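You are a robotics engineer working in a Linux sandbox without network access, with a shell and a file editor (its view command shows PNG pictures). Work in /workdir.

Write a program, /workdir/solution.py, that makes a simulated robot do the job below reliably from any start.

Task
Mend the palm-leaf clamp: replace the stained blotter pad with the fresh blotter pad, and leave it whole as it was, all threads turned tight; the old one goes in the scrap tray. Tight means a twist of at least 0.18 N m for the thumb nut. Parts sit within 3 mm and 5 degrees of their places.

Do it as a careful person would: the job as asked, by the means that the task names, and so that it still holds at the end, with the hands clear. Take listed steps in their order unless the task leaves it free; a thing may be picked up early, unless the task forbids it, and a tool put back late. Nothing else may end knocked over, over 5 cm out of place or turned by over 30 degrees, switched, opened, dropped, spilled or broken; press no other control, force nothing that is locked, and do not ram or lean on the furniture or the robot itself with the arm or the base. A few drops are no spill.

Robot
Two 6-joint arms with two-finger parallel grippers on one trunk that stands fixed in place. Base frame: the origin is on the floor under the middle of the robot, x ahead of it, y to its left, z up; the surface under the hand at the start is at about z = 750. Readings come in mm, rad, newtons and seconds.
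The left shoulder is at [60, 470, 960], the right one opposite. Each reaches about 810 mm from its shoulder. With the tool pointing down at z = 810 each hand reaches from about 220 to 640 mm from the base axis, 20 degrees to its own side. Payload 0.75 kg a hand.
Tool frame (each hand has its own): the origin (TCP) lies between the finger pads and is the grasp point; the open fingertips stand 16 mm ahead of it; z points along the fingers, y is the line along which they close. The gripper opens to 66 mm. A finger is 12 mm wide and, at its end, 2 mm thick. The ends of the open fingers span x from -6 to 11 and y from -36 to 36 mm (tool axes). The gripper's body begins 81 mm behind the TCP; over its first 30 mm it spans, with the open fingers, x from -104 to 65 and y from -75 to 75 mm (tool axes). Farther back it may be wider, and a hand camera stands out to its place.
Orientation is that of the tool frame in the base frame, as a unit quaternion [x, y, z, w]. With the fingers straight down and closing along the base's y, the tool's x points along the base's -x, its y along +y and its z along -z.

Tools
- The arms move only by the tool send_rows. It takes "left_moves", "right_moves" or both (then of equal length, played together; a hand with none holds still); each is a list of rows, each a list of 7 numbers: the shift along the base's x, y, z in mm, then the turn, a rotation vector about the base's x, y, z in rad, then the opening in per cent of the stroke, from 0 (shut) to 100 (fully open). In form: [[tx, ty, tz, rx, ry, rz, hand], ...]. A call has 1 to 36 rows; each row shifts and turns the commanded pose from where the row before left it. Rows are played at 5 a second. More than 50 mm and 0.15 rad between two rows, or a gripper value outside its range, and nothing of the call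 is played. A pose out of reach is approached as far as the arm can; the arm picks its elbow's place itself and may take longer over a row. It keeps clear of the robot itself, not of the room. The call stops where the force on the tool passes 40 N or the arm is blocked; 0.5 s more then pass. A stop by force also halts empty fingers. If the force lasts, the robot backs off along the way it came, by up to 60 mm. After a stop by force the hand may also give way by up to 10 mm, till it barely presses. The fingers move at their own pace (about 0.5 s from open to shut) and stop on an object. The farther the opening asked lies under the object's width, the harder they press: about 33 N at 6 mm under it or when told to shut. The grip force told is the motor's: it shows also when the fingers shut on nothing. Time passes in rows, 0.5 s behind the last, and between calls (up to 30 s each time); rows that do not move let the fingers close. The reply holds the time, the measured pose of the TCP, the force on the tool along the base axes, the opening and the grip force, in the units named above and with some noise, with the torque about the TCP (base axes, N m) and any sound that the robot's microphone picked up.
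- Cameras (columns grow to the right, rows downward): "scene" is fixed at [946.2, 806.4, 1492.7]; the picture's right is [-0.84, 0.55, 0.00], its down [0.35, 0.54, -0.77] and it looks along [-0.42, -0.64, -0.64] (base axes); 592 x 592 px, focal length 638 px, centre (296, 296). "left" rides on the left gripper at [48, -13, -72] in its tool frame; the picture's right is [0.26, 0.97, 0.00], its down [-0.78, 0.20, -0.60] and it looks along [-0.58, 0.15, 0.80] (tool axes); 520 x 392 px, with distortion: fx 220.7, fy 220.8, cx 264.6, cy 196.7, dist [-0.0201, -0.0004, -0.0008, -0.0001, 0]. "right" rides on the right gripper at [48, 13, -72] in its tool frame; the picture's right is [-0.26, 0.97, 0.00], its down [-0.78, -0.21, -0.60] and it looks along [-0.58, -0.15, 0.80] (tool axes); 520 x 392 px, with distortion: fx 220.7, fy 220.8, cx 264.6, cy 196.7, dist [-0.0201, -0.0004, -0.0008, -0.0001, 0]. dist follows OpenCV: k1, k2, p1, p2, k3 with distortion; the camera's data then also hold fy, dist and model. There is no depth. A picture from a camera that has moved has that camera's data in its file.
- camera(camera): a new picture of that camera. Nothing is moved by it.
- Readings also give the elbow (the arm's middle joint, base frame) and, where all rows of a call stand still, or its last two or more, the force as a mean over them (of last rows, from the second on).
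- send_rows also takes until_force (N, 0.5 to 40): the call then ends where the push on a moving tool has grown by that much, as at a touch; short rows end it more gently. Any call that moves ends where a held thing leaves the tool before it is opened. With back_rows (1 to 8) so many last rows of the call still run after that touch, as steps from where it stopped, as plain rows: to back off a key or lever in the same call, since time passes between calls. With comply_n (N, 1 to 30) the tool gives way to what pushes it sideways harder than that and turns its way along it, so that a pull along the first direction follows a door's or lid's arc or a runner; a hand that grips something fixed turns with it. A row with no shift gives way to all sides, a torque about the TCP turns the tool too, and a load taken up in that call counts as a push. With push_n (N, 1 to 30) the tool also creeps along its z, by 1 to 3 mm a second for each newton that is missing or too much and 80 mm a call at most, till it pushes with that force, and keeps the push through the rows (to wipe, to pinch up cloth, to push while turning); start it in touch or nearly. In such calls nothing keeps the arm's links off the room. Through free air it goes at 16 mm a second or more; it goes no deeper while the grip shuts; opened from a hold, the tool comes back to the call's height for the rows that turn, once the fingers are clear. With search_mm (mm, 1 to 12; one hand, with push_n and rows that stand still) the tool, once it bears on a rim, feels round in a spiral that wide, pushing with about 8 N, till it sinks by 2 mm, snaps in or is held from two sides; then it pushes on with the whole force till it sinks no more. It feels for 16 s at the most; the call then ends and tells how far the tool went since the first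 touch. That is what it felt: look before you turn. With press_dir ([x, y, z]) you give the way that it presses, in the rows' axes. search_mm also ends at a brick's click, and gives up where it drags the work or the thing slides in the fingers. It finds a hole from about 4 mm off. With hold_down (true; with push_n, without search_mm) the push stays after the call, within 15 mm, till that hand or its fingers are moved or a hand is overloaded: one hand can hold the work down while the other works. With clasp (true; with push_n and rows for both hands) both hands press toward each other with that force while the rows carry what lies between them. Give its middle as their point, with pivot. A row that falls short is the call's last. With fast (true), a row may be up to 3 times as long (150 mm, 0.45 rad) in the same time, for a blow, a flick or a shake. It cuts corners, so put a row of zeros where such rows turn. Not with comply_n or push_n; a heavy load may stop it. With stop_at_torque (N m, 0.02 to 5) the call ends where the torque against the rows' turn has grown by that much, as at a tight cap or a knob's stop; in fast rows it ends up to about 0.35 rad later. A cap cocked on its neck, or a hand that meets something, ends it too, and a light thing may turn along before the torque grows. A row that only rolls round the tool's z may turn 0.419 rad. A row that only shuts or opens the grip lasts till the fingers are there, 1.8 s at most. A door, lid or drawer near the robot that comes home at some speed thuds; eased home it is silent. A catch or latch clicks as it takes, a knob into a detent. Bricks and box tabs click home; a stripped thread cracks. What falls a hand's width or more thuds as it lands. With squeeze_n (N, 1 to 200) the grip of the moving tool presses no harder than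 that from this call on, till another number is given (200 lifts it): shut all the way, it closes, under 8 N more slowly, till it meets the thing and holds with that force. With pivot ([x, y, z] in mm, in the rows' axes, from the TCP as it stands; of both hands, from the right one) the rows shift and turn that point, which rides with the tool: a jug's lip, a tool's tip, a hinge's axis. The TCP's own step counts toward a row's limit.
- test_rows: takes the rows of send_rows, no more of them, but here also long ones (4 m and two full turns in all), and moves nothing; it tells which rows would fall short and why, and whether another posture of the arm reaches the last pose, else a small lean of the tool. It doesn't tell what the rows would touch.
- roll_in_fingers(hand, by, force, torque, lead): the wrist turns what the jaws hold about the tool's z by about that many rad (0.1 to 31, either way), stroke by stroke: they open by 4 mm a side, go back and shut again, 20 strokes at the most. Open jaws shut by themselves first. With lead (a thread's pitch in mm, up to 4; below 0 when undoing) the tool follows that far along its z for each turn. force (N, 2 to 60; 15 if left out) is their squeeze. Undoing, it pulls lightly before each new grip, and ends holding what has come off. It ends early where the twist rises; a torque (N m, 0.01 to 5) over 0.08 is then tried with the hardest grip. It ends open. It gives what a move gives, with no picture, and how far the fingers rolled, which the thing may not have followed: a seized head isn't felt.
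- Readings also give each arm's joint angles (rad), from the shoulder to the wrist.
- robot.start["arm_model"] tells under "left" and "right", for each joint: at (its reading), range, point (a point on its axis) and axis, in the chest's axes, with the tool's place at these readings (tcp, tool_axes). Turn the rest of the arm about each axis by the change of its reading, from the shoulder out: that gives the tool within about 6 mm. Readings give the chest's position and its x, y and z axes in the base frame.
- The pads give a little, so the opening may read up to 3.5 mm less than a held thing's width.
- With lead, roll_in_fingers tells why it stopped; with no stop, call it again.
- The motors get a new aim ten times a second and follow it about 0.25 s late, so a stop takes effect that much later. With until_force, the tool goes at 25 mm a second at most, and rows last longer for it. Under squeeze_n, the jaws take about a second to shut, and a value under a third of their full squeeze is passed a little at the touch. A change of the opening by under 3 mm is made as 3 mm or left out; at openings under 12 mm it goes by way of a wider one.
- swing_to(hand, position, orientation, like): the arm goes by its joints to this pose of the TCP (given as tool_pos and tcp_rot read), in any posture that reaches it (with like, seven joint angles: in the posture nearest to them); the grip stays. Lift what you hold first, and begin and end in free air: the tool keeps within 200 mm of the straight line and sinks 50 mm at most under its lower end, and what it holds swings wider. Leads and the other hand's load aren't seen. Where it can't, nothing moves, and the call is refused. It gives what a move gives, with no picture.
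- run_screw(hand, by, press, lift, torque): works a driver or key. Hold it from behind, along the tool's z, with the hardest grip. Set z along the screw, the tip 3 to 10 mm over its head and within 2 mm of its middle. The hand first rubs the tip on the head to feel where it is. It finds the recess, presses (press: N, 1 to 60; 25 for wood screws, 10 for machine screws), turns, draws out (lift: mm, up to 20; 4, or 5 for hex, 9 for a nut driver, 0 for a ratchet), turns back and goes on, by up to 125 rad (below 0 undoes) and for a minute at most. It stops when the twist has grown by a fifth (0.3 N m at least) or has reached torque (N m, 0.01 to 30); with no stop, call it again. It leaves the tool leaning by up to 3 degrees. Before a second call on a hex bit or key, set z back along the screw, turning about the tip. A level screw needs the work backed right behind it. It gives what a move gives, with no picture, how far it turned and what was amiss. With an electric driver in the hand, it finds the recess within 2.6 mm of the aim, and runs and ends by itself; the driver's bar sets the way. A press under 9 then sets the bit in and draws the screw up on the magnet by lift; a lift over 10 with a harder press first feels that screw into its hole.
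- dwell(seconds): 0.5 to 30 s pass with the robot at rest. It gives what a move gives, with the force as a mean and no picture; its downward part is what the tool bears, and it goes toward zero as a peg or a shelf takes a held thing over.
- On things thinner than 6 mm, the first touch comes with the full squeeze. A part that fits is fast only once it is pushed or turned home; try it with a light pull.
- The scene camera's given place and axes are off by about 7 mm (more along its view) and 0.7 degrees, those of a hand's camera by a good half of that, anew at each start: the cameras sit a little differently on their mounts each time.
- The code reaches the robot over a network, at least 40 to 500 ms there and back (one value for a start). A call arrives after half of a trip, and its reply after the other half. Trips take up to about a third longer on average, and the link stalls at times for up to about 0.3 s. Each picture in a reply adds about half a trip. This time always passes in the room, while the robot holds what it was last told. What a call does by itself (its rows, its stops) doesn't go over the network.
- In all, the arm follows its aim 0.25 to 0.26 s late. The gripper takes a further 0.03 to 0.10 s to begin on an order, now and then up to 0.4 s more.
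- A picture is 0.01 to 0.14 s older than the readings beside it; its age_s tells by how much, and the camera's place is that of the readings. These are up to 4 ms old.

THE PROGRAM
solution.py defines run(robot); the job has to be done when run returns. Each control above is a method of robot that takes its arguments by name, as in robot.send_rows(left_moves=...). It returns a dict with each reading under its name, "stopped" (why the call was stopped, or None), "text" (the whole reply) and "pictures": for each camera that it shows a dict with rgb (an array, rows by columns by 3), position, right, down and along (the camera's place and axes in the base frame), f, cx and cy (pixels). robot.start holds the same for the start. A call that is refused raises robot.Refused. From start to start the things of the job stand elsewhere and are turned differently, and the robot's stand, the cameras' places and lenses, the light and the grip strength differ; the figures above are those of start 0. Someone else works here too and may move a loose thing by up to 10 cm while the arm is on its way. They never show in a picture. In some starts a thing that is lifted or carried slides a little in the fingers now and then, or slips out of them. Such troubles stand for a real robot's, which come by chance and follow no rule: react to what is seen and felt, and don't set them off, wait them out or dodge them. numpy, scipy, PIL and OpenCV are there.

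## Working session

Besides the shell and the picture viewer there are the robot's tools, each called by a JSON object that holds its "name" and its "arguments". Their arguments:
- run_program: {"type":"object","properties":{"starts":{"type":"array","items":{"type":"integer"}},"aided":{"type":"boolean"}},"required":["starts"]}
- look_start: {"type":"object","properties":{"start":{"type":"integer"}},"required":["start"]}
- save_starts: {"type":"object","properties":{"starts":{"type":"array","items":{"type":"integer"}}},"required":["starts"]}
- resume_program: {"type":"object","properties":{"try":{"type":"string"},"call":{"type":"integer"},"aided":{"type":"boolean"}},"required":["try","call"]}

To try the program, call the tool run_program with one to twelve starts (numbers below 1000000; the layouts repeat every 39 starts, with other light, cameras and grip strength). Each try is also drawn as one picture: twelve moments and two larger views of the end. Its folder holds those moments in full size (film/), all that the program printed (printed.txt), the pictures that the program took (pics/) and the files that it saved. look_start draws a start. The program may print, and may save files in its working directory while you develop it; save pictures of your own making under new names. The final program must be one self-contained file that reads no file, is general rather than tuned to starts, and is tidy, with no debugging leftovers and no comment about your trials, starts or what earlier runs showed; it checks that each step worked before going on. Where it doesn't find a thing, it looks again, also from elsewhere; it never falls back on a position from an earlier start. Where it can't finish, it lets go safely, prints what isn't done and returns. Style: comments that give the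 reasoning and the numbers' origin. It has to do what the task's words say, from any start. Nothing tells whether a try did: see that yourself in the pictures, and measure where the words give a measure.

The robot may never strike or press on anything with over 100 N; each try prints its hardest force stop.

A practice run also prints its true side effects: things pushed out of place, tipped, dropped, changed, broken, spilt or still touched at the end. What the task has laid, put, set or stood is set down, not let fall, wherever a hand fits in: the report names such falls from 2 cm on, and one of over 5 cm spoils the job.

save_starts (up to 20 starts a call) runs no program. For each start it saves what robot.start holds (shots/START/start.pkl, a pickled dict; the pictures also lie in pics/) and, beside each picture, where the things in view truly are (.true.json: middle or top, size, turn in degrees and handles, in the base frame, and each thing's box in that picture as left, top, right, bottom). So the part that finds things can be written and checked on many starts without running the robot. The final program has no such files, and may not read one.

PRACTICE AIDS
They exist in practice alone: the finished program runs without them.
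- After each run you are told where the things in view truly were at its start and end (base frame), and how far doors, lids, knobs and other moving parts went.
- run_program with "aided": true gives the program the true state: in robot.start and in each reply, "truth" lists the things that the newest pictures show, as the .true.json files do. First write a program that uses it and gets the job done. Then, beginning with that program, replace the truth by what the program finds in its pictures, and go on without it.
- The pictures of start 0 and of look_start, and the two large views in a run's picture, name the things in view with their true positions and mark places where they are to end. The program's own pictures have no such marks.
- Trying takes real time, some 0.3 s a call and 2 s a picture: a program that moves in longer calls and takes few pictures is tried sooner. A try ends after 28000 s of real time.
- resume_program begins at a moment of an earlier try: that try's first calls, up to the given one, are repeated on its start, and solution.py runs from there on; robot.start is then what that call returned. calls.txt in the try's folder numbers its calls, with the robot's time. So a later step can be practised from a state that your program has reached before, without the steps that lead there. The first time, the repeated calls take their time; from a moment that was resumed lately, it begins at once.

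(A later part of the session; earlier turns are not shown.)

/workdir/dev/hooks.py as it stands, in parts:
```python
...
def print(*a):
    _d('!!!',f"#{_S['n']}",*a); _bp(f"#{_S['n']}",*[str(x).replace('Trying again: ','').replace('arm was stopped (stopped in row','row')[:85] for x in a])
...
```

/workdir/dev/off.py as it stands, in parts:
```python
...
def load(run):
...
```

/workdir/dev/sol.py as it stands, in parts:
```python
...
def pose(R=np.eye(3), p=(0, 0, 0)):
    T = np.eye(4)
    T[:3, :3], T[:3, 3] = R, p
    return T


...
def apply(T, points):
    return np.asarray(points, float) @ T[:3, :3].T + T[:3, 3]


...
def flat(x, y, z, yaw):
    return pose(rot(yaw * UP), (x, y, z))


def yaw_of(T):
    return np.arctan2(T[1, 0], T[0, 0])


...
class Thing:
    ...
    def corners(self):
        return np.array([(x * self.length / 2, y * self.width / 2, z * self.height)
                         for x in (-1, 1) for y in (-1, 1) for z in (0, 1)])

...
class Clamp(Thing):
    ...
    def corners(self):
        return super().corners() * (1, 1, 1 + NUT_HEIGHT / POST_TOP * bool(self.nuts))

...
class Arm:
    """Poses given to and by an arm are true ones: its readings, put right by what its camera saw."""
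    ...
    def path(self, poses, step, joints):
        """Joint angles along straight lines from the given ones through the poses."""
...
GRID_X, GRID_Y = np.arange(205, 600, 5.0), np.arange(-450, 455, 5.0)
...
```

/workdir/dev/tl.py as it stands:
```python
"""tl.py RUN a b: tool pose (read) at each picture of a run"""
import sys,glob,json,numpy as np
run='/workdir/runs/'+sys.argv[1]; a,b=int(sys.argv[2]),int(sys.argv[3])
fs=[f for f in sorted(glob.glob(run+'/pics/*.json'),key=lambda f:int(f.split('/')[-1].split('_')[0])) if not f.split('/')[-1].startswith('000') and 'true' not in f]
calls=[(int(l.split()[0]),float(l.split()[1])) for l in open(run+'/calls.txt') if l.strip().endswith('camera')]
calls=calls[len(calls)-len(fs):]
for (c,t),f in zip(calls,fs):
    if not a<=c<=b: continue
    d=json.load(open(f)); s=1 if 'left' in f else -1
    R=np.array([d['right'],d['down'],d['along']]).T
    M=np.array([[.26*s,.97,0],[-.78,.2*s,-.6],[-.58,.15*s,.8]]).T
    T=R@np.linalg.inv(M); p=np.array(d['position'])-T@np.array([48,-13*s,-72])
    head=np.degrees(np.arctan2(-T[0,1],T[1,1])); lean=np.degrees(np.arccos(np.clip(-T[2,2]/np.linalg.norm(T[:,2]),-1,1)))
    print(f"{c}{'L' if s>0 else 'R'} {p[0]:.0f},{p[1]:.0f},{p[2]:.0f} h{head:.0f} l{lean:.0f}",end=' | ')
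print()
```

{"name": "run_program", "arguments": {"starts": [7803,7805,7809,7810,7811,7816,7821,7822,7823,7829,7832,7838], "aided": false}}

```text
start 7803: the program ran to its end; ended at 1190 s after 745 calls; force stops 0; side effects: none; picture: runs/052_start7803/film.png
truly, at the start (base frame, mm): blotter pad middle [460.0, 115.0, 770.0], turned -90.0 degrees; dark leaf bundle middle [460.0, 115.0, 781.0], turned -90.0 degrees; fresh blotter pad middle [546.0, -194.0, 755.0], turned -90.0 degrees; pale leaf bundle middle [460.0, 115.0, 804.0], turned -90.0 degrees; blotter pad middle [460.0, 115.0, 816.0], turned -90.0 degrees; clamp board middle [460.0, 115.0, 829.0], turned -90.0 degrees; thumb nut middle [460.0, 180.0, 845.0], turned -90.0 degrees; thumb nut middle [460.0, 50.0, 845.0], turned -90.0 degrees; stained blotter pad middle [460.0, 115.0, 793.0], turned -90.0 degrees; scrap top [430.0, -225.0, 754.0], turned -90.0 degrees; clamp bed middle [460.0, 115.0, 797.0], turned -90.0 degrees; scrap tray middle [430.0, -225.0, 761.0], turned -90.0 degrees; leaflet middle [458.0, 492.0, 883.0], turned -95.0 degrees; fanned book middle [730.0, 38.0, 853.0], turned -71.0 degrees
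truly, at the end (base frame, mm): blotter pad middle [460.0, 115.0, 770.0], turned -90.0 degrees; dark leaf bundle middle [460.0, 115.0, 781.0], turned -90.0 degrees; fresh blotter pad middle [460.0, 115.0, 793.0], turned -90.0 degrees; pale leaf bundle middle [460.0, 116.0, 804.0], turned -90.0 degrees; blotter pad middle [459.0, 115.0, 816.0], turned -90.0 degrees; clamp board middle [460.0, 115.0, 829.0], turned -90.0 degrees; thumb nut middle [460.0, 180.0, 845.0], turned -40.0 degrees; thumb nut middle [459.0, 50.0, 845.0], turned -111.0 degrees; stained blotter pad middle [431.0, -226.0, 759.0], turned -90.0 degrees; scrap top [430.0, -225.0, 754.0], turned -90.0 degrees; leaflet middle [458.0, 492.0, 883.0], turned -95.0 degrees; scrap tray middle [430.0, -225.0, 761.0], turned -90.0 degrees; clamp bed middle [460.0, 115.0, 797.0], turned -90.0 degrees

start 7805: the program ran to its end; ended at 1416 s after 811 calls; force stops 0; side effects: none; picture: runs/052_start7805/film.png
truly, at the start (base frame, mm): blotter pad middle [410.0, 65.0, 770.0], turned -90.0 degrees; dark leaf bundle middle [410.0, 65.0, 781.0], turned -90.0 degrees; fresh blotter pad middle [530.0, -248.0, 755.0], turned 91.0 degrees; pale leaf bundle middle [410.0, 65.0, 804.0], turned -90.0 degrees; blotter pad middle [410.0, 65.0, 816.0], turned -90.0 degrees; clamp board middle [410.0, 65.0, 829.0], turned -90.0 degrees; thumb nut middle [410.0, 130.0, 845.0], turned -90.0 degrees; thumb nut middle [410.0, 0.0, 845.0], turned -90.0 degrees; stained blotter pad middle [410.0, 65.0, 793.0], turned -90.0 degrees; scrap top [380.0, -275.0, 754.0], turned -90.0 degrees; clamp bed middle [410.0, 65.0, 797.0], turned -90.0 degrees; scrap tray middle [380.0, -275.0, 761.0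], turned -90.0 degrees; fanned book middle [680.0, -12.0, 853.0], turned -71.0 degrees; fanned book middle [710.0, -352.0, 865.0], turned -53.0 degrees; leaflet middle [405.0, 469.0, 883.0], turned -89.0 degrees; fanned book middle [820.0, -220.0, 855.0], turned -32.0 degrees
truly, at the end (base frame, mm): blotter pad middle [409.0, 64.0, 770.0], turned -90.0 degrees; dark leaf bundle middle [409.0, 64.0, 781.0], turned -90.0 degrees; fresh blotter pad middle [410.0, 63.0, 793.0], turned 90.0 degrees; pale leaf bundle middle [410.0, 63.0, 804.0], turned -90.0 degrees; blotter pad middle [409.0, 65.0, 816.0], turned -90.0 degrees; clamp board middle [410.0, 64.0, 829.0], turned -90.0 degrees; thumb nut middle [410.0, 129.0, 845.0], turned 140.0 degrees; thumb nut middle [410.0, -1.0, 845.0], turned 74.0 degrees; stained blotter pad middle [380.0, -277.0, 759.0], turned -90.0 degrees; scrap top [380.0, -275.0, 754.0], turned -90.0 degrees; leaflet middle [405.0, 469.0, 883.0], turned -89.0 degrees; scrap tray middle [380.0, -275.0, 761.0], turned -90.0 degrees; clamp bed middle [410.0, 64.0, 797.0], turned -90.0 degrees
Trying again: the left arm was stopped (stopped in row 8 (left hand): the held thing left the tool; the commanded pose is now the measured one).

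start 7809: the program ran to its end; ended at 1360 s after 789 calls; force stops 0; side effects: none; picture: runs/052_start7809/film.png
truly, at the start (base frame, mm): blotter pad middle [510.0, 115.0, 770.0], turned -90.0 degrees; dark leaf bundle middle [510.0, 115.0, 781.0], turned -90.0 degrees; fresh blotter pad middle [604.0, -166.0, 755.0], turned -93.0 degrees; pale leaf bundle middle [510.0, 115.0, 804.0], turned -90.0 degrees; blotter pad middle [510.0, 115.0, 816.0], turned -90.0 degrees; clamp board middle [510.0, 115.0, 829.0], turned -90.0 degrees; thumb nut middle [510.0, 180.0, 845.0], turned -90.0 degrees; thumb nut middle [510.0, 50.0, 845.0], turned -90.0 degrees; stained blotter pad middle [510.0, 115.0, 793.0], turned -90.0 degrees; scrap top [480.0, -225.0, 754.0], turned -90.0 degrees; scrap tray middle [480.0, -225.0, 761.0], turned -90.0 degrees; leaflet middle [541.0, 491.0, 883.0], turned -90.0 degrees; clamp bed middle [510.0, 115.0, 797.0], turned -90.0 degrees
truly, at the end (base frame, mm): blotter pad middle [508.0, 115.0, 770.0], turned -91.0 degrees; dark leaf bundle middle [508.0, 115.0, 781.0], turned -91.0 degrees; fresh blotter pad middle [508.0, 114.0, 793.0], turned -91.0 degrees; pale leaf bundle middle [507.0, 116.0, 804.0], turned -91.0 degrees; blotter pad middle [508.0, 114.0, 816.0], turned -91.0 degrees; clamp board middle [508.0, 115.0, 829.0], turned -91.0 degrees; thumb nut middle [509.0, 180.0, 845.0], turned -49.0 degrees; thumb nut middle [507.0, 50.0, 845.0], turned -75.0 degrees; stained blotter pad middle [480.0, -225.0, 759.0], turned -90.0 degrees; scrap top [480.0, -225.0, 754.0], turned -90.0 degrees; scrap tray middle [480.0, -225.0, 761.0], turned -90.0 degrees; leaflet middle [541.0, 491.0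, 883.0], turned -90.0 degrees; clamp bed middle [508.0, 115.0, 797.0], turned -91.0 degrees

start 7810: the program ran to its end; ended at 448 s after 299 calls; force stops 0; side effects: none; picture: runs/052_start7810/film.png
truly, at the start (base frame, mm): blotter pad middle [410.0, 115.0, 770.0], turned -90.0 degrees; dark leaf bundle middle [410.0, 115.0, 781.0], turned -90.0 degrees; fresh blotter pad middle [508.0, -231.0, 755.0], turned -78.0 degrees; pale leaf bundle middle [410.0, 115.0, 804.0], turned -90.0 degrees; blotter pad middle [410.0, 115.0, 816.0], turned -90.0 degrees; clamp board middle [410.0, 115.0, 829.0], turned -90.0 degrees; thumb nut middle [410.0, 180.0, 845.0], turned -90.0 degrees; thumb nut middle [410.0, 50.0, 845.0], turned -90.0 degrees; stained blotter pad middle [410.0, 115.0, 793.0], turned -90.0 degrees; scrap top [380.0, -225.0, 754.0], turned -90.0 degrees; clamp bed middle [410.0, 115.0, 797.0], turned -90.0 degrees; scrap tray middle [380.0, -225.0, 761.0], turned -90.0 degrees
truly, at the end (base frame, mm): blotter pad middle [407.0, 115.0, 770.0], turned -90.0 degrees; dark leaf bundle middle [407.0, 115.0, 781.0], turned -90.0 degrees; fresh blotter pad middle [508.0, -231.0, 755.0], turned -78.0 degrees; pale leaf bundle middle [261.0, 177.0, 782.0], turned -90.0 degrees; blotter pad middle [260.0, 177.0, 771.0], turned -90.0 degrees; clamp board middle [260.0, 179.0, 758.0], turned -90.0 degrees; thumb nut middle [306.0, -31.0, 758.0], turned -24.0 degrees; thumb nut middle [303.0, 6.0, 758.0], turned -23.0 degrees; stained blotter pad middle [261.0, 177.0, 794.0], turned -90.0 degrees; scrap top [380.0, -225.0, 754.0], turned -90.0 degrees; scrap tray middle [380.0, -225.0, 761.0], turned -90.0 degrees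; leaflet middle [408.0, 509.0, 883.0], turned -99.0 degrees; clamp bed middle [408.0, 115.0, 797.0], turned -90.0 degrees
Giving up: there is no room on the table for the stained pad.  Not done: put the stained pad into the scrap tray; put the fresh pad on; put the pale bundle on; put the top pad on; put the board on; screw the left nut tight; screw the right nut tight; look the clamp over.

start 7811: the program ran to its end; ended at 1796 s after 1037 calls; force stops 0; side effects: none; picture: runs/052_start7811/film.png
truly, at the start (base frame, mm): blotter pad middle [510.0, 165.0, 770.0], turned -90.0 degrees; dark leaf bundle middle [510.0, 165.0, 781.0], turned -90.0 degrees; fresh blotter pad middle [614.0, -194.0, 755.0], turned -84.0 degrees; pale leaf bundle middle [510.0, 165.0, 804.0], turned -90.0 degrees; blotter pad middle [510.0, 165.0, 816.0], turned -90.0 degrees; clamp board middle [510.0, 165.0, 829.0], turned -90.0 degrees; thumb nut middle [510.0, 230.0, 845.0], turned -90.0 degrees; thumb nut middle [510.0, 100.0, 845.0], turned -90.0 degrees; stained blotter pad middle [510.0, 165.0, 793.0], turned -90.0 degrees; scrap top [480.0, -175.0, 754.0], turned -90.0 degrees; clamp bed middle [510.0, 165.0, 797.0], turned -90.0 degrees; scrap tray middle [480.0, -175.0, 761.0], turned -90.0 degrees; leaflet middle [523.0, 546.0, 883.0], turned -92.0 degrees; fanned book middle [780.0, 88.0, 853.0], turned -71.0 degrees
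truly, at the end (base frame, mm): blotter pad middle [507.0, 167.0, 770.0], turned -91.0 degrees; dark leaf bundle middle [507.0, 167.0, 781.0], turned -91.0 degrees; fresh blotter pad middle [507.0, 168.0, 793.0], turned -91.0 degrees; pale leaf bundle middle [507.0, 168.0, 804.0], turned -91.0 degrees; blotter pad middle [507.0, 168.0, 816.0], turned -91.0 degrees; clamp board middle [507.0, 168.0, 829.0], turned -91.0 degrees; thumb nut middle [508.0, 232.0, 845.0], turned -141.0 degrees; thumb nut middle [507.0, 102.0, 845.0], turned -15.0 degrees; stained blotter pad middle [478.0, -179.0, 759.0], turned -90.0 degrees; scrap top [480.0, -175.0, 754.0], turned -90.0 degrees; scrap tray middle [480.0, -175.0, 761.0], turned -90.0 degrees; leaflet middle [523.0, 546.0, 883.0], turned -92.0 degrees; clamp bed middle [508.0, 167.0, 797.0], turned -90.0 degrees
Trying again: the fingers don't come to rest beside the left nut.
Trying again: the right nut doesn't take its thread.
Trying again: the left arm was stopped (stopped in row 7 (left hand): the held thing left the tool; the commanded pose is now the measured one).

start 7816: the program ran to its end; ended at 1409 s after 763 calls; force stops 0; side effects: none; picture: runs/052_start7816/film.png
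truly, at the start (base frame, mm): blotter pad middle [410.0, 15.0, 770.0], turned -90.0 degrees; dark leaf bundle middle [410.0, 15.0, 781.0], turned -90.0 degrees; fresh blotter pad middle [527.0, -382.0, 755.0], turned -93.0 degrees; pale leaf bundle middle [410.0, 15.0, 804.0], turned -90.0 degrees; blotter pad middle [410.0, 15.0, 816.0], turned -90.0 degrees; clamp board middle [410.0, 15.0, 829.0], turned -90.0 degrees; thumb nut middle [410.0, 80.0, 845.0], turned -90.0 degrees; thumb nut middle [410.0, -50.0, 845.0], turned -90.0 degrees; stained blotter pad middle [410.0, 15.0, 793.0], turned -90.0 degrees; scrap top [394.0, -337.0, 754.0], turned 89.0 degrees; clamp bed middle [410.0, 15.0, 797.0], turned -90.0 degrees; scrap tray middle [394.0, -337.0, 761.0], turned 89.0 degrees; fanned book middle [710.0, -402.0, 865.0], turned -53.0 degrees; fanned book middle [680.0, -62.0, 853.0], turned -71.0 degrees; leaflet middle [426.0, 403.0, 883.0], turned -94.0 degrees
truly, at the end (base frame, mm): blotter pad middle [407.0, 14.0, 770.0], turned -91.0 degrees; dark leaf bundle middle [407.0, 14.0, 781.0], turned -91.0 degrees; fresh blotter pad middle [408.0, 14.0, 793.0], turned -91.0 degrees; pale leaf bundle middle [408.0, 14.0, 804.0], turned -92.0 degrees; blotter pad middle [407.0, 14.0, 816.0], turned -92.0 degrees; clamp board middle [408.0, 15.0, 829.0], turned -92.0 degrees; thumb nut middle [409.0, 80.0, 845.0], turned -46.0 degrees; thumb nut middle [405.0, -50.0, 845.0], turned -43.0 degrees; stained blotter pad middle [393.0, -336.0, 759.0], turned -92.0 degrees; scrap top [394.0, -337.0, 754.0], turned 89.0 degrees; leaflet middle [426.0, 403.0, 883.0], turned -94.0 degrees; scrap tray middle [394.0, -337.0, 761.0], turned 89.0 degrees; clamp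 bed middle [407.0, 15.0, 797.0], turned -91.0 degrees
Trying again: the left arm was stopped (stopped in row 1 (left hand): the held thing left the tool; the commanded pose is now the measured one).
Trying again: the left arm was stopped (stopped in row 10 (left hand): the held thing left the tool; the commanded pose is now the measured one).

start 7821: the program ran to its end; ended at 1515 s after 839 calls; force stops 0; side effects: none; picture: runs/052_start7821/film.png
truly, at the start (base frame, mm): blotter pad middle [410.0, 65.0, 770.0], turned -90.0 degrees; dark leaf bundle middle [410.0, 65.0, 781.0], turned -90.0 degrees; fresh blotter pad middle [506.0, -276.0, 755.0], turned -95.0 degrees; pale leaf bundle middle [410.0, 65.0, 804.0], turned -90.0 degrees; blotter pad middle [410.0, 65.0, 816.0], turned -90.0 degrees; clamp board middle [410.0, 65.0, 829.0], turned -90.0 degrees; thumb nut middle [410.0, 130.0, 845.0], turned -90.0 degrees; thumb nut middle [410.0, 0.0, 845.0], turned -90.0 degrees; stained blotter pad middle [410.0, 65.0, 793.0], turned -90.0 degrees; scrap top [380.0, -275.0, 754.0], turned -90.0 degrees; scrap tray middle [380.0, -275.0, 761.0], turned -90.0 degrees; clamp bed middle [410.0, 65.0, 797.0], turned -90.0 degrees; fanned book middle [680.0, -12.0, 853.0], turned -71.0 degrees; fanned book middle [710.0, -352.0, 865.0], turned -53.0 degrees; leaflet middle [418.0, 447.0, 883.0], turned -88.0 degrees
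truly, at the end (base frame, mm): blotter pad middle [407.0, 67.0, 770.0], turned -90.0 degrees; dark leaf bundle middle [407.0, 67.0, 781.0], turned -90.0 degrees; fresh blotter pad middle [408.0, 69.0, 793.0], turned -90.0 degrees; pale leaf bundle middle [409.0, 68.0, 804.0], turned -90.0 degrees; blotter pad middle [407.0, 69.0, 816.0], turned -90.0 degrees; clamp board middle [407.0, 69.0, 829.0], turned -90.0 degrees; thumb nut middle [409.0, 133.0, 845.0], turned -53.0 degrees; thumb nut middle [408.0, 3.0, 845.0], turned -31.0 degrees; stained blotter pad middle [381.0, -280.0, 759.0], turned -90.0 degrees; scrap top [380.0, -275.0, 754.0], turned -90.0 degrees; leaflet middle [418.0, 447.0, 883.0], turned -88.0 degrees; scrap tray middle [380.0, -275.0, 761.0], turned -90.0 degrees; clamp bed middle [408.0, 68.0, 797.0], turned -90.0 degrees
Trying again: the right nut isn't where it was.
Trying again: the right nut isn't where it was.
Trying again: the left hand doesn't get where it is sent.

start 7822: the program ran to its end; ended at 1067 s after 690 calls; force stops 0; side effects: none; picture: runs/052_start7822/film.png
truly, at the start (base frame, mm): blotter pad middle [410.0, -35.0, 770.0], turned -90.0 degrees; dark leaf bundle middle [410.0, -35.0, 781.0], turned -90.0 degrees; fresh blotter pad middle [544.0, -368.0, 755.0], turned -90.0 degrees; pale leaf bundle middle [410.0, -35.0, 804.0], turned -90.0 degrees; blotter pad middle [410.0, -35.0, 816.0], turned -90.0 degrees; clamp board middle [410.0, -35.0, 829.0], turned -90.0 degrees; thumb nut middle [410.0, 30.0, 845.0], turned -90.0 degrees; thumb nut middle [410.0, -100.0, 845.0], turned -90.0 degrees; stained blotter pad middle [410.0, -35.0, 793.0], turned -90.0 degrees; scrap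 top [380.0, -375.0, 754.0], turned -90.0 degrees; clamp bed middle [410.0, -35.0, 797.0], turned -90.0 degrees; scrap tray middle [380.0, -375.0, 761.0], turned -90.0 degrees; leaflet middle [425.0, 357.0, 883.0], turned -85.0 degrees; fanned book middle [680.0, -112.0, 853.0], turned -71.0 degrees; toppled book middle [718.0, 76.0, 765.0], turned -174.0 degrees; fanned book middle [710.0, -452.0, 865.0], turned -53.0 degrees
truly, at the end (base frame, mm): blotter pad middle [409.0, -38.0, 770.0], turned -90.0 degrees; dark leaf bundle middle [409.0, -38.0, 781.0], turned -90.0 degrees; fresh blotter pad middle [409.0, -39.0, 793.0], turned -90.0 degrees; pale leaf bundle middle [409.0, -37.0, 804.0], turned -90.0 degrees; blotter pad middle [408.0, -38.0, 816.0], turned -90.0 degrees; clamp board middle [410.0, -38.0, 829.0], turned -90.0 degrees; thumb nut middle [409.0, 27.0, 845.0], turned -50.0 degrees; thumb nut middle [409.0, -103.0, 845.0], turned -33.0 degrees; stained blotter pad middle [379.0, -376.0, 759.0], turned -90.0 degrees; scrap top [380.0, -375.0, 754.0], turned -90.0 degrees; leaflet middle [425.0, 357.0, 883.0], turned -85.0 degrees; scrap tray middle [380.0, -375.0, 761.0], turned -90.0 degrees; clamp bed middle [409.0, -38.0, 797.0], turned -90.0 degrees

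start 7823: the program ran to its end; ended at 1580 s after 789 calls; force stops 0; side effects: none; picture: runs/052_start7823/film.png
truly, at the start (base frame, mm): blotter pad middle [460.0, 115.0, 770.0], turned -90.0 degrees; dark leaf bundle middle [460.0, 115.0, 781.0], turned -90.0 degrees; fresh blotter pad middle [579.0, -257.0, 755.0], turned -93.0 degrees; pale leaf bundle middle [460.0, 115.0, 804.0], turned -90.0 degrees; blotter pad middle [460.0, 115.0, 816.0], turned -90.0 degrees; clamp board middle [460.0, 115.0, 829.0], turned -90.0 degrees; thumb nut middle [460.0, 180.0, 845.0], turned -90.0 degrees; thumb nut middle [460.0, 50.0, 845.0], turned -90.0 degrees; stained blotter pad middle [460.0, 115.0, 793.0], turned -90.0 degrees; scrap top [430.0, -225.0, 754.0], turned -90.0 degrees; scrap tray middle [430.0, -225.0, 761.0], turned -90.0 degrees; clamp bed middle [460.0, 115.0, 797.0], turned -90.0 degrees; fanned book middle [730.0, 38.0, 853.0], turned -71.0 degrees
truly, at the end (base frame, mm): blotter pad middle [460.0, 115.0, 770.0], turned -90.0 degrees; dark leaf bundle middle [460.0, 115.0, 781.0], turned -90.0 degrees; fresh blotter pad middle [460.0, 114.0, 793.0], turned -90.0 degrees; pale leaf bundle middle [460.0, 115.0, 804.0], turned -90.0 degrees; blotter pad middle [459.0, 116.0, 816.0], turned -90.0 degrees; clamp board middle [459.0, 114.0, 829.0], turned -91.0 degrees; thumb nut middle [460.0, 180.0, 845.0], turned -44.0 degrees; thumb nut middle [459.0, 50.0, 845.0], turned -111.0 degrees; stained blotter pad middle [430.0, -226.0, 759.0], turned -90.0 degrees; scrap top [430.0, -225.0, 754.0], turned -90.0 degrees; scrap tray middle [430.0, -225.0, 761.0], turned -90.0 degrees; leaflet middle [470.0, 507.0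, 883.0], turned -100.0 degrees; clamp bed middle [460.0, 115.0, 797.0], turned -90.0 degrees

start 7829: the program ran to its end; ended at 1036 s after 640 calls; force stops 0; side effects: none; picture: runs/052_start7829/film.png
truly, at the start (base frame, mm): blotter pad middle [460.0, 165.0, 770.0], turned -90.0 degrees; dark leaf bundle middle [460.0, 165.0, 781.0], turned -90.0 degrees; fresh blotter pad middle [560.0, -289.0, 755.0], turned 99.0 degrees; pale leaf bundle middle [460.0, 165.0, 804.0], turned -90.0 degrees; blotter pad middle [460.0, 165.0, 816.0], turned -90.0 degrees; clamp board middle [460.0, 165.0, 829.0], turned -90.0 degrees; thumb nut middle [460.0, 230.0, 845.0], turned -90.0 degrees; thumb nut middle [460.0, 100.0, 845.0], turned -90.0 degrees; stained blotter pad middle [460.0, 165.0, 793.0], turned -90.0 degrees; scrap top [430.0, -175.0, 754.0], turned -90.0 degrees; scrap tray middle [430.0, -175.0, 761.0], turned -90.0 degrees; clamp bed middle [460.0, 165.0, 797.0], turned -90.0 degrees
truly, at the end (base frame, mm): blotter pad middle [459.0, 166.0, 770.0], turned -90.0 degrees; dark leaf bundle middle [459.0, 166.0, 781.0], turned -90.0 degrees; fresh blotter pad middle [459.0, 167.0, 793.0], turned 90.0 degrees; pale leaf bundle middle [458.0, 167.0, 804.0], turned -91.0 degrees; blotter pad middle [458.0, 167.0, 816.0], turned -91.0 degrees; clamp board middle [458.0, 167.0, 829.0], turned -91.0 degrees; thumb nut middle [460.0, 232.0, 845.0], turned -52.0 degrees; thumb nut middle [458.0, 102.0, 845.0], turned -59.0 degrees; stained blotter pad middle [430.0, -175.0, 759.0], turned -90.0 degrees; scrap top [430.0, -175.0, 754.0], turned -90.0 degrees; scrap tray middle [430.0, -175.0, 761.0], turned -90.0 degrees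; leaflet middle [462.0, 562.0, 883.0], turned -83.0 degrees; clamp bed middle [459.0, 167.0, 797.0], turned -91.0 degrees

start 7832: the program ran to its end; ended at 949 s after 621 calls; force stops 0; side effects: none; picture: runs/052_start7832/film.png
truly, at the start (base frame, mm): blotter pad middle [410.0, 165.0, 770.0], turned -90.0 degrees; dark leaf bundle middle [410.0, 165.0, 781.0], turned -90.0 degrees; fresh blotter pad middle [528.0, -183.0, 755.0], turned -88.0 degrees; pale leaf bundle middle [410.0, 165.0, 804.0], turned -90.0 degrees; blotter pad middle [410.0, 165.0, 816.0], turned -90.0 degrees; clamp board middle [410.0, 165.0, 829.0], turned -90.0 degrees; thumb nut middle [410.0, 230.0, 845.0], turned -90.0 degrees; thumb nut middle [410.0, 100.0, 845.0], turned -90.0 degrees; stained blotter pad middle [410.0, 165.0, 793.0], turned -90.0 degrees; scrap top [380.0, -175.0, 754.0], turned -90.0 degrees; clamp bed middle [410.0, 165.0, 797.0], turned -90.0 degrees; scrap tray middle [380.0, -175.0, 761.0], turned -90.0 degrees; leaflet middle [418.0, 553.0, 883.0], turned -81.0 degrees; fanned book middle [680.0, 88.0, 853.0], turned -71.0 degrees
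truly, at the end (base frame, mm): blotter pad middle [410.0, 167.0, 770.0], turned -90.0 degrees; dark leaf bundle middle [410.0, 167.0, 781.0], turned -90.0 degrees; fresh blotter pad middle [410.0, 166.0, 793.0], turned -90.0 degrees; pale leaf bundle middle [409.0, 168.0, 804.0], turned -90.0 degrees; blotter pad middle [409.0, 168.0, 816.0], turned -90.0 degrees; clamp board middle [410.0, 168.0, 829.0], turned -91.0 degrees; thumb nut middle [409.0, 232.0, 845.0], turned -40.0 degrees; thumb nut middle [409.0, 102.0, 845.0], turned -59.0 degrees; stained blotter pad middle [380.0, -180.0, 759.0], turned -90.0 degrees; scrap top [380.0, -175.0, 754.0], turned -90.0 degrees; leaflet middle [418.0, 553.0, 883.0], turned -81.0 degrees; scrap tray middle [380.0, -175.0, 761.0], turned -90.0 degrees; clamp bed middle [409.0, 167.0, 797.0], turned -90.0 degrees

start 7838: the program ran to its end; ended at 1647 s after 842 calls; force stops 0; side effects: none; picture: runs/052_start7838/film.png
truly, at the start (base frame, mm): blotter pad middle [460.0, 65.0, 770.0], turned -90.0 degrees; dark leaf bundle middle [460.0, 65.0, 781.0], turned -90.0 degrees; fresh blotter pad middle [567.0, -186.0, 755.0], turned 78.0 degrees; pale leaf bundle middle [460.0, 65.0, 804.0], turned -90.0 degrees; blotter pad middle [460.0, 65.0, 816.0], turned -90.0 degrees; clamp board middle [460.0, 65.0, 829.0], turned -90.0 degrees; thumb nut middle [460.0, 130.0, 845.0], turned -90.0 degrees; thumb nut middle [460.0, 0.0, 845.0], turned -90.0 degrees; stained blotter pad middle [460.0, 65.0, 793.0], turned -90.0 degrees; scrap top [430.0, -275.0, 754.0], turned -90.0 degrees; scrap tray middle [430.0, -275.0, 761.0], turned -90.0 degrees; clamp bed middle [460.0, 65.0, 797.0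], turned -90.0 degrees
truly, at the end (base frame, mm): blotter pad middle [459.0, 66.0, 770.0], turned -90.0 degrees; dark leaf bundle middle [459.0, 66.0, 781.0], turned -90.0 degrees; fresh blotter pad middle [458.0, 67.0, 793.0], turned 90.0 degrees; pale leaf bundle middle [459.0, 66.0, 804.0], turned -91.0 degrees; blotter pad middle [459.0, 66.0, 816.0], turned -91.0 degrees; clamp board middle [459.0, 66.0, 829.0], turned -91.0 degrees; thumb nut middle [460.0, 131.0, 845.0], turned -44.0 degrees; thumb nut middle [459.0, 1.0, 845.0], turned -119.0 degrees; stained blotter pad middle [428.0, -277.0, 759.0], turned -90.0 degrees; scrap top [430.0, -275.0, 754.0], turned -90.0 degrees; leaflet middle [474.0, 445.0, 883.0], turned -97.0 degrees; scrap tray middle [430.0, -275.0, 761.0], turned -90.0 degrees; clamp bed middle [459.0, 66.0, 797.0], turned -90.0 degrees
Trying again: the left arm was stopped (stopped in row 6 (left hand): the held thing left the tool; the commanded pose is now the measured one).
```

```bash
cd /workdir && md5sum solution.py bak18/solution.py && cat dev/off.py && cat dev/maps.py && cat dev/mock.py | head -120; ls runs/052_start7810 runs/052_start7810/pics | head -40
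```

```text
68cd0c0122690e398ee854cc3db2347c  solution.py
68cd0c0122690e398ee854cc3db2347c  bak18/solution.py
"""Offline replay on a final-build run's pictures: from off import *; job,V=load(RUN); V(call) -> (arm,view)"""
import sys,glob,json,pickle,types,numpy as np,cv2
sys.path.insert(0,'/workdir/dev')
import sol as S
np.set_printoptions(precision=2,suppress=True,linewidth=200)
def load(run):
    start=pickle.load(open(f"/workdir/shots/{run.split('start')[1]}/start.pkl",'rb')); run='/workdir/runs/'+run
    fs=[f for f in sorted(glob.glob(run+'/pics/*.json'),key=lambda f:int(f.split('/')[-1].split('_')[0])) if not f.split('/')[-1].startswith('000') and 'true' not in f]
    calls=[int(l.split()[0]) for l in open(run+'/calls.txt') if l.strip().endswith('camera')]
    F=dict(zip(calls,fs)); job=S.Job(types.SimpleNamespace(start=start,Refused=KeyError))
    def V(c,gap=66.):
        d=json.load(open(F[c])); d['rgb']=cv2.imread(F[c][:-4]+'png')[...,::-1]; arm=job.arms['right' in F[c]]
        T=S.camera_pose(d)@S.inverse(arm.given_mount); q=arm.path([T],np.inf,arm.zero)[-1]
        arm.reply=dict(arm.reply); arm.reply.update({arm.name+'_joint angles':np.insert(q,2,0),arm.name+'_finger_gap':gap,arm.name+'_tool_pos':T[:3,3],arm.name+'_tcp_rot':S.Rotation.from_matrix(T[:3,:3]).as_quat()})
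        return arm,arm.view(d)
    for arm,cs in zip(job.arms,((2,4,6),(8,10,12))):
        arm.mount=S.find_mount([arm.view(start['pictures'][arm.name])]+[V(c)[1] for c in cs],arm.given_mount)
    return job,V
_m=S.match; M=[]
def match(view,thing,place,x,prior,expected):
    r=_m(view,thing,place,x,prior,expected); M.append((round(float(r[2]),2),int(r[0]@prior@r[0]))); return r
S.match=match
def see(V,c,thing,*a,gap=66.,quiet=False,**k):
    arm,view=V(c,gap); M.clear(); ok=arm.locate(thing,*a,view=view,**k)
    if not quiet: print(c,arm.name,thing.name,ok,M[:6],None if thing.pose is None else (thing.pose[:3,3],round(np.degrees(S.yaw_of(thing.pose)),1)),np.degrees(arm.error))
    return ok
import sys,glob,pickle; sys.path.insert(0,'/workdir/dev')
import sol; from sol import *
from mont import mont
Job.look_over=Job.finish; ims=[]
for run in sorted(sum((glob.glob('/workdir/runs/'+a+'*') for a in sys.argv[1:]),[])):
    cks=sorted(glob.glob(run+'/ck_*.pkl'),key=lambda f:int(f.split('_')[-1][:-4]))
    job=None
    for c in cks:
        jb=pickle.load(open(c,'rb'))[0]
        if jb.blocked is not None: job=jb; break
    if job is None: continue
    job.shunned=[]
    for a in job.arms: a.placed=job.placed
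    k=2; im=cv2.cvtColor(cv2.resize((255-100*job.blocked-80*job.leaflet).astype('u1'),None,fx=k,fy=k,interpolation=0),8)
    px=lambda p:(int((p[0]-GRID_X[0])/5*k+k/2),int((p[1]-GRID_Y[0])/5*k+k/2))
    def box(P,t,c):
        q=apply(P,t.corners())[[0,2,6,4]]; cv2.polylines(im,[np.array([px(p) for p in q])],True,c,1)
    for t in (job.clamp,job.tray,job.fresh): box(t.pose,t,(255,0,0))
    out=[]; rel=lambda S:None if S is None else tuple(int(v) for v in S[:2,3])
    try:
        job.lanes=[]; job.keep_lane(job.passing_spot(job.stained,job.arms,155)); job.keep_lane(job.pile_spot(job.stained))
        for i,nut in enumerate(job.nuts):
            arm=job.owner(nut)
            S=job.tipping_spot(arm,nut); out.append('T'+arm.name[0]+str(rel(S)))
            if S is not None: cv2.circle(im,px(S[:2,3]),2+2*i,(255,0,255),1)
            S=job.nut_spot(arm,nut); out.append('g%.0f'%arm.stand_gap(nut.grasp(arm.heading,job.turning(arm,nut)[2],S))); box(S,nut,(0,160,200)); nut.pose=S; job.placed.append(nut); job.clamp.nuts.remove(nut); out.append('N'+str(rel(S)))
        S=job.pile_spot(job.fresh); box(S,job.fresh,(0,0,255)); b=job.clamp.plates[-1]; b.pose=S; job.placed.append(b); out.append('P'+str(rel(S)))
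        S=job.passing_spot(job.stained,job.arms); box(S,job.fresh,(0,160,0)); out.append('H'+str(rel(S)))
        for arm in job.arms:
            out.append(arm.name[0]+str(int(job.plate_grasp(arm,job.stained,S,GRASPS[:1],1) is not None)))
        out.append('p'+str(int(job.plate_grasp(job.worker,b,b.pose,GRASPS[:1],1) is not None)))
        job.placed.remove(b)
        for nut in job.nuts:
            arm=job.owner(nut); lean=job.turning(arm,nut)[2]
            out.append('n%d'%sum(job.has_room(arm,nut.grasp(sh*arm.heading,lean),nut,1) for sh in np.arange(-1,3,.5)))
    except (Failure,Mishap,AttributeError,TypeError) as f: print(run,repr(f))
    print(run[-11:],job.clamp.pose[:2,3].round(),' '.join(out))
    im=im[::-1].copy(); cv2.putText(im,run.split('/')[-1][9:],(120,15),0,.5,(0,0,255),1); ims.append(im)
mont(ims,8,'/workdir/v/a.png',1.0)
"""Crude kinematic mock (no vision) that shakes out plain errors in the job logic.  mock.py START [slip-call ...]"""
import sys,pickle,json,glob,types; sys.path.insert(0,'/workdir/dev')
import sol
from sol import *
np.set_printoptions(precision=1,suppress=True,linewidth=200)
class Refused(Exception): pass
class Rob:
    Refused=Refused
    def __init__(s,n,slips=(),verbose=False):
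        s.start=pickle.load(open(f'/workdir/shots/{n}/start.pkl','rb')); s.r=dict(s.start); s.n=0; s.t=0; s.slips=list(slips); s.carry=0; s.v=verbose
        tr={t['name']:t for t in json.load(open(glob.glob(f'/workdir/shots/{n}/pics/*scene*.true.json')[0]))['things']}
        for f in glob.glob(f'/workdir/shots/{n}/pics/*.true.json'):
            tr.update({t['name']:t for t in json.load(open(f))['things']})
        P=lambda k:flat(*tr[k]['centre'][:2],TABLE,np.radians(tr[k]['yaw'])%np.pi)
        C=P('clamp bed'); s.W={'clamp':C,'fresh pad':P('fresh blotter pad'),'scrap tray':P('scrap tray')}
        for k,z in(('stained pad',38),('pale bundle',48),('top pad',61),('board',71)): s.W[k]=raised(C,z)
        s.W['left nut']=C@pose(p=(65,0,87)); s.W['right nut']=C@pose(p=(-65,0,87))
        s.H={'stained pad':10,'fresh pad':10,'top pad':10,'pale bundle':13,'board':16,'left nut':16,'right nut':16}
        s.turns={'left nut':0.,'right nut':0.}; s.A={k:Arm(s,k,[]) for k in('left','right')}; s.cmd={k:a.home for k,a in s.A.items()}; s.q={k:a.zero for k,a in s.A.items()}; s.held={'left':None,'right':None}
    def fall(s,k):
        P=s.W[k]; z=TABLE
        for o,Q in s.W.items():
            d=np.abs(apply(inverse(Q),P[:3,3]))
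            if o==k or Q[2,3]>P[2,3]+2: continue
            if o=='scrap tray' and d[0]<145 and d[1]<50: z=max(z,TABLE+4)
            elif o=='clamp' and d[0]<145 and d[1]<35: z=max(z,TABLE+38)
            elif o in s.H and 'nut' not in o and d[0]<125 and d[1]<35: z=max(z,Q[2,3]+s.H[o])
        if 'nut' in k and k in s.turns: return
        s.W[k]=flat(*P[:2,3],z,yaw_of(P))
    def goto(s,h,T,op):
        a=s.A[h]; q=a.solve(T,s.q[h],605); lag=np.array([0,.018,.006,0,0,0]); old=a.forward(s.q[h]); q=q+lag; R=a.forward(q); Mz=0; F=0; stop=None
        if s.held[h]:
            k,H=s.held[h]
            if op>(20 if 'nut' in k else 48): s.held[h]=None; s.fall(k); s.v and k not in s.turns and print('  put',k,s.W[k][:3,3])
            elif k in s.turns:
                d=rotvec(R[:3,:3]@old[:3,:3].T)[2]; s.turns[k]+=d/2/np.pi; Mz=.05*(d<0)+max(0,-s.turns[k])*6.28*.155
                s.W[k][2,3]=837+np.clip(s.turns[k],0,5.5)
                if s.turns[k]>5.9 and abs(d)<.03 and (R@H)[2,3]>s.W[k][2,3]+3: del s.turns[k]; s.W[k]=R@H
                elif (R@H)[2,3]>s.W[k][2,3]+3: F=-14; R=R.copy(); R[2,3]=old[2,3]; q=a.solve(R,q,605)
                elif abs(d)>.03 or R[2,3]<old[2,3]-.3: s.held[h]=(k,inverse(R)@s.W[k])
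            else:
                s.W[k]=R@H
                if 'nut' in k and s.W[k][2,3]<841.5 and R[2,3]<old[2,3] and any(np.linalg.norm(apply(s.W['clamp'],(x,0,90))-s.W[k][:3,3])<4 for x in(65,-65)): s.turns[k]=5.
                s.carry+=1
                if s.slips and s.carry==s.slips[0]: s.slips.pop(0); s.held[h]=None; s.fall(k); stop='the held thing left the tool'; print('  SLIP',k,s.W[k][:3,3])
        elif op<48:
            for k,hh in s.H.items():
                p=apply(inverse(s.W[k]),apply(R,(0,0,14)))
                if 0<p[2]<hh and abs(p[1])<6 and abs(p[0])<(8 if 'nut' in k else 120) and op<(20 if 'nut' in k else 48): s.held[h]=(k,inverse(R)@s.W[k])
        s.q[h]=q; s.cmd[h]=T; g=op if not s.held[h] else 26 if 'nut' in s.held[h][0] else 53 if s.held[h][0]=='board' else 49
        s.r=dict(s.r); s.r.update({h+'_tool_pos':R[:3,3],h+'_tcp_rot':Rotation.from_matrix(R[:3,:3]).as_quat(),h+'_joint angles':np.insert(q,2,0),h+'_finger_gap':g,h+'_ft_force':[0,0,F],h+'_moment':[0,0,Mz],'stopped':stop})
        if stop: s.cmd[h]=R
        s.op=op; return stop
    def send_rows(s,**k):
        (h,rows),=[(n[:-6],v) for n,v in k.items() if n.endswith('_moves')]; s.n+=1; s.t+=.9+.2*len(rows)
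        assert 0<len(rows)<=36
        for r in rows:
            T=s.cmd[h]; turn=np.linalg.norm(r[3:6]); assert np.linalg.norm(r[:3])<=50 and (turn<=.15 or turn<=.419 and np.linalg.norm(np.cross(r[3:6],T[:3,2]))<.02 and np.linalg.norm(r[:3])<2),r
            if s.goto(h,pose(rot(r[3:6])@T[:3,:3],T[:3,3]+r[:3]),r[6]*.66): break
        return s.r
    def swing_to(s,hand,position,orientation,like):
        s.n+=1; s.t+=3; s.goto(hand,pose(Rotation.from_quat(orientation).as_matrix(),position),s.r[hand+'_finger_gap']-8*bool(s.held[hand])); return s.r
class V:
    def __init__(s,j): s.joints=j
    def from_above(s,c,cam,xs,ys,z):
        x,y=np.meshgrid(xs,ys); return np.where(x<165,-1.,1.)
def view(self,p=None): self.robot.n+=1; self.robot.t+=.5; return V(self.read_joints())
def locate(self,thing,radius=15.,turn=.12,still=False,view=None,around=None):
    view=view or self.view(); P=self.robot.W[thing.name]; around=thing.pose[:2,3] if around is None else around
    if np.abs(P[:2,3]-around).max()>radius or (not thing.askew and abs(P[2,3]-thing.rest)>5): return False
    thing.pose=P.copy(); return True
def check_hold(self):
    if not self.grips(self.held): raise Mishap('left the fingers')
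    self.hold=inverse(self.tool())@self.robot.W[self.held.name]; return True
Arm.view,Arm.locate,Arm.check_hold=view,locate,check_hold
sol.on_posts=lambda v,c,cl:cl.pose; sol.find_mount=lambda v,n:n
if __name__=='__main__':
    r=Rob(int(sys.argv[1]),map(int,sys.argv[2:]),True); run(r); print(r.n,round(r.t),r.carry,r.turns,{k:P[:3,3] for k,P in r.W.items()})
runs/052_start7810:
calls.txt
film
film.png
pics
printed.txt
solution.py

runs/052_start7810/pics:
000_left.json
000_left.png
000_right.json
000_right.png
000_scene.json
000_scene.png
002_left.json
002_left.png
004_left.json
004_left.png
006_left.json
006_left.png
009_right.json
009_right.png
011_right.json
011_right.png
013_right.json
013_right.png
016_left.json
016_left.png
018_left.json
018_left.png
021_left.json
021_left.png
023_left.json
023_left.png
026_left.json
026_left.png
028_left.json
028_left.png
031_left.json
```

View /workdir/runs/052_start7810/film.png

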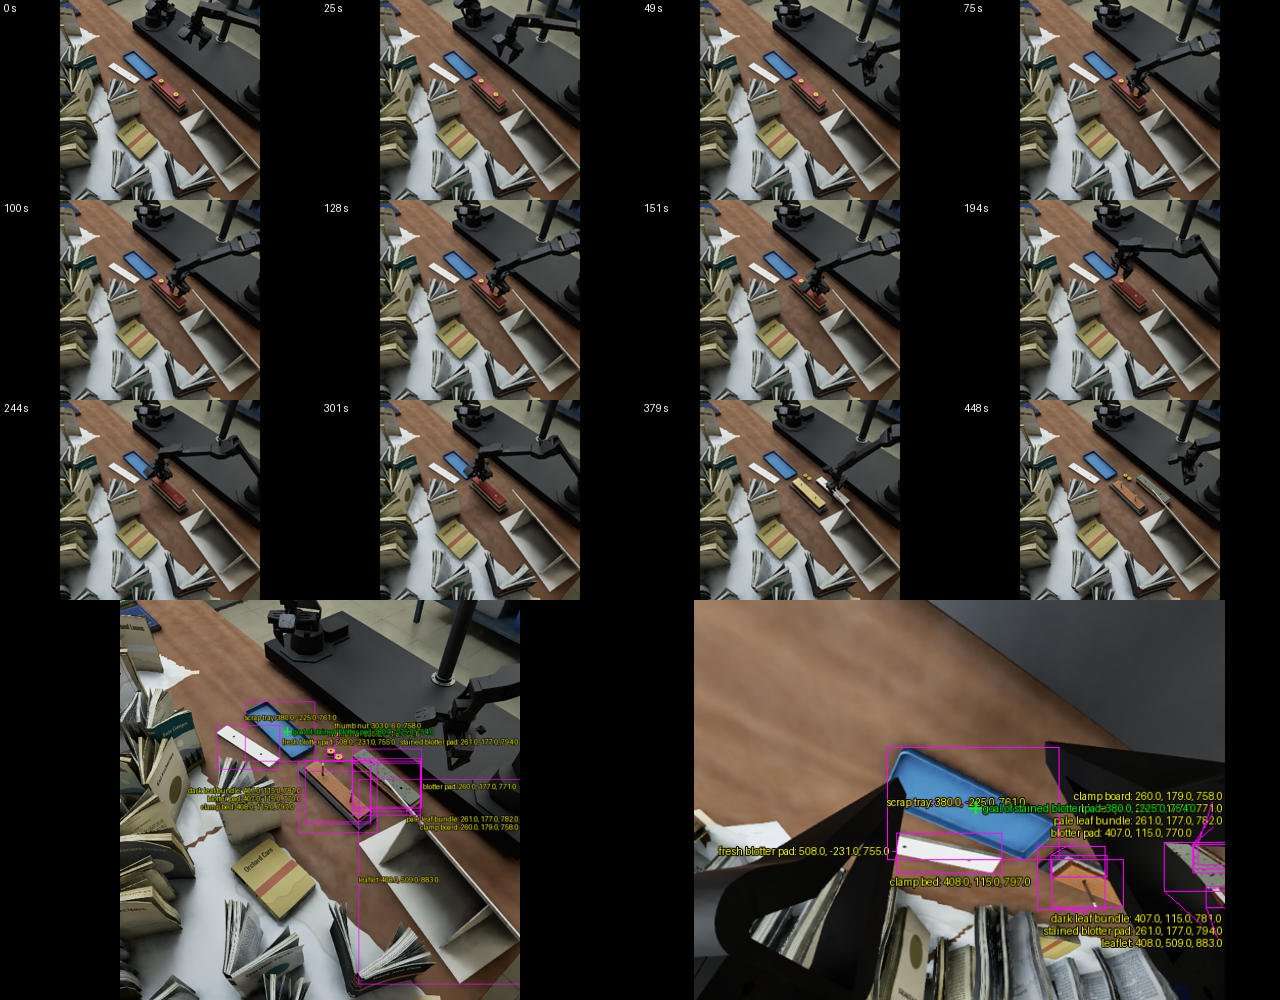

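{"name": "save_starts", "arguments": {"starts": [7810]}}

```text
shots/7810: start.pkl, pics/000_scene.true.json, pics/000_right.true.json, pics/000_left.true.json
```

```bash
cd /workdir && head -75 runs/052_start7810/calls.txt | awk '{printf "%s:%s ", $1,$NF}'; echo; python dev/tl.py 052_start7810 1 45
```

```text
1:swing_to 2:camera 3:swing_to 4:camera 5:swing_to 6:camera 7:swing_to 8:camera 9:swing_to 10:camera 11:swing_to 12:camera 13:send_rows 14:camera 15:send_rows 16:camera 17:send_rows 18:camera 19:send_rows 20:camera 21:send_rows 22:camera 23:send_rows 24:camera 25:send_rows 26:camera 27:send_rows 28:send_rows 29:camera 30:send_rows 31:camera 32:send_rows 33:camera 34:send_rows 35:camera 36:send_rows 37:camera 38:send_rows 39:send_rows 40:camera 41:send_rows 42:camera 43:send_rows 44:camera 45:send_rows 46:camera 47:send_rows 48:camera 49:send_rows 50:send_rows 51:send_rows 52:send_rows 53:camera 54:send_rows 55:camera 56:send_rows 57:camera 58:send_rows 59:send_rows 60:send_rows 61:send_rows 62:camera 63:send_rows 64:send_rows 65:send_rows 66:send_rows 67:camera 68:send_rows 69:send_rows 70:send_rows 71:send_rows 72:camera 73:send_rows 74:send_rows 75:send_rows 
2L 260,249,1042 h-54 l6 | 4L 259,251,1041 h-27 l6 | 6L 257,253,1041 h-0 l6 | 8R 261,-251,1042 h54 l6 | 10R 261,-251,1042 h27 l6 | 12R 259,-253,1042 h0 l6 | 14L 328,131,1036 h-0 l15 | 16L 352,147,958 h-3 l4 | 18L 341,143,919 h-67 l4 | 20L 409,143,913 h-94 l4 | 22L 332,131,1043 h-2 l18 | 24L 230,62,1037 h-1 l4 | 26L 231,285,1045 h-2 l4 | 29R 328,-22,1040 h0 l15 | 31R 230,-59,1040 h-3 l1 | 33R 329,-131,1035 h-3 l14 | 35R 329,-131,1036 h-3 l14 | 37R 327,-131,1035 h-3 l14 | 40L 412,178,909 h177 l4 | 42L 411,176,863 h177 l4 | 44L 408,175,856 h176 l4 | 
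```

```bash
cd /workdir && cat > dev/sv.py <<'E'
"""sv.py RUN: replay the survey of a final-build run on its pictures; gives the job"""
import sys; sys.path.insert(0,'/workdir/dev')
from off import *
def survey(run):
    job,V=load(run)
    calls=[int(l.split()[0]) for l in open(f'/workdir/runs/{run}/calls.txt') if l.strip().endswith('camera')][6:]
    it=iter(calls); ov=S.Arm.view
    for a in job.arms:
        a.swing=lambda T:None
    fm=S.find_mount; mounts=iter([a.mount for a in job.arms]); S.find_mount=lambda v,g:next(mounts)
    state=dict(n=0)
    def view(self,picture=None):
        if picture is not None: return ov(self,picture)
        if state['n']<6: state['n']+=1; return None
        c=next(it); arm,v=V(c); assert arm is self,(c,arm.name); return v
    S.Arm.view=view; job.travel=lambda arm,T:None
    try: job.survey()
    finally: S.Arm.view=ov; S.find_mount=fm
    del job.travel
    for a in job.arms: del a.swing
    return job
if __name__=='__main__':
    job=survey(sys.argv[1]); print('clamp',job.clamp.pose[:3,3],'tray',job.tray.pose[:3,3],np.degrees(S.yaw_of(job.tray.pose)),'fresh',job.fresh.pose[:3,3],'lanes',job.lanes)
    k=5; im=cv2.cvtColor(cv2.resize((255-100*job.blocked-80*job.leaflet).astype('u1'),None,fx=k,fy=k,interpolation=0),8)
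    px=lambda p:(int((p[0]-S.GRID_X[0])/5*k+k/2),int((p[1]-S.GRID_Y[0])/5*k+k/2))
    def box(P,t,c): cv2.polylines(im,[np.array([px(p) for p in S.apply(P,t.corners())[[0,2,6,4]]])],True,c,1)
    for t in (job.clamp,job.tray,job.fresh): box(t.pose,t,(255,0,0))
    for l in job.lanes: box(S.flat(*l,750,np.pi/2),job.fresh,(0,0,255))
    cv2.imwrite('v/a.png',im[::-1])
    for a in job.arms: a.robot=None; a.reply={k:v for k,v in a.reply.items() if k not in('pictures','arm_model')}
    job.robot=None; job.mishaps=None; job.steps=None; pickle.dump(job,open('/tmp/job.pkl','wb'))
E
python dev/sv.py 052_start7810
```

```text
clamp [410.   111.64 749.99] tray [ 380.3  -228.9   749.99] 90.13235222855003 fresh [ 508.78 -237.7   750.  ] lanes [array([260., -90.]), array([260., 175.])]
```

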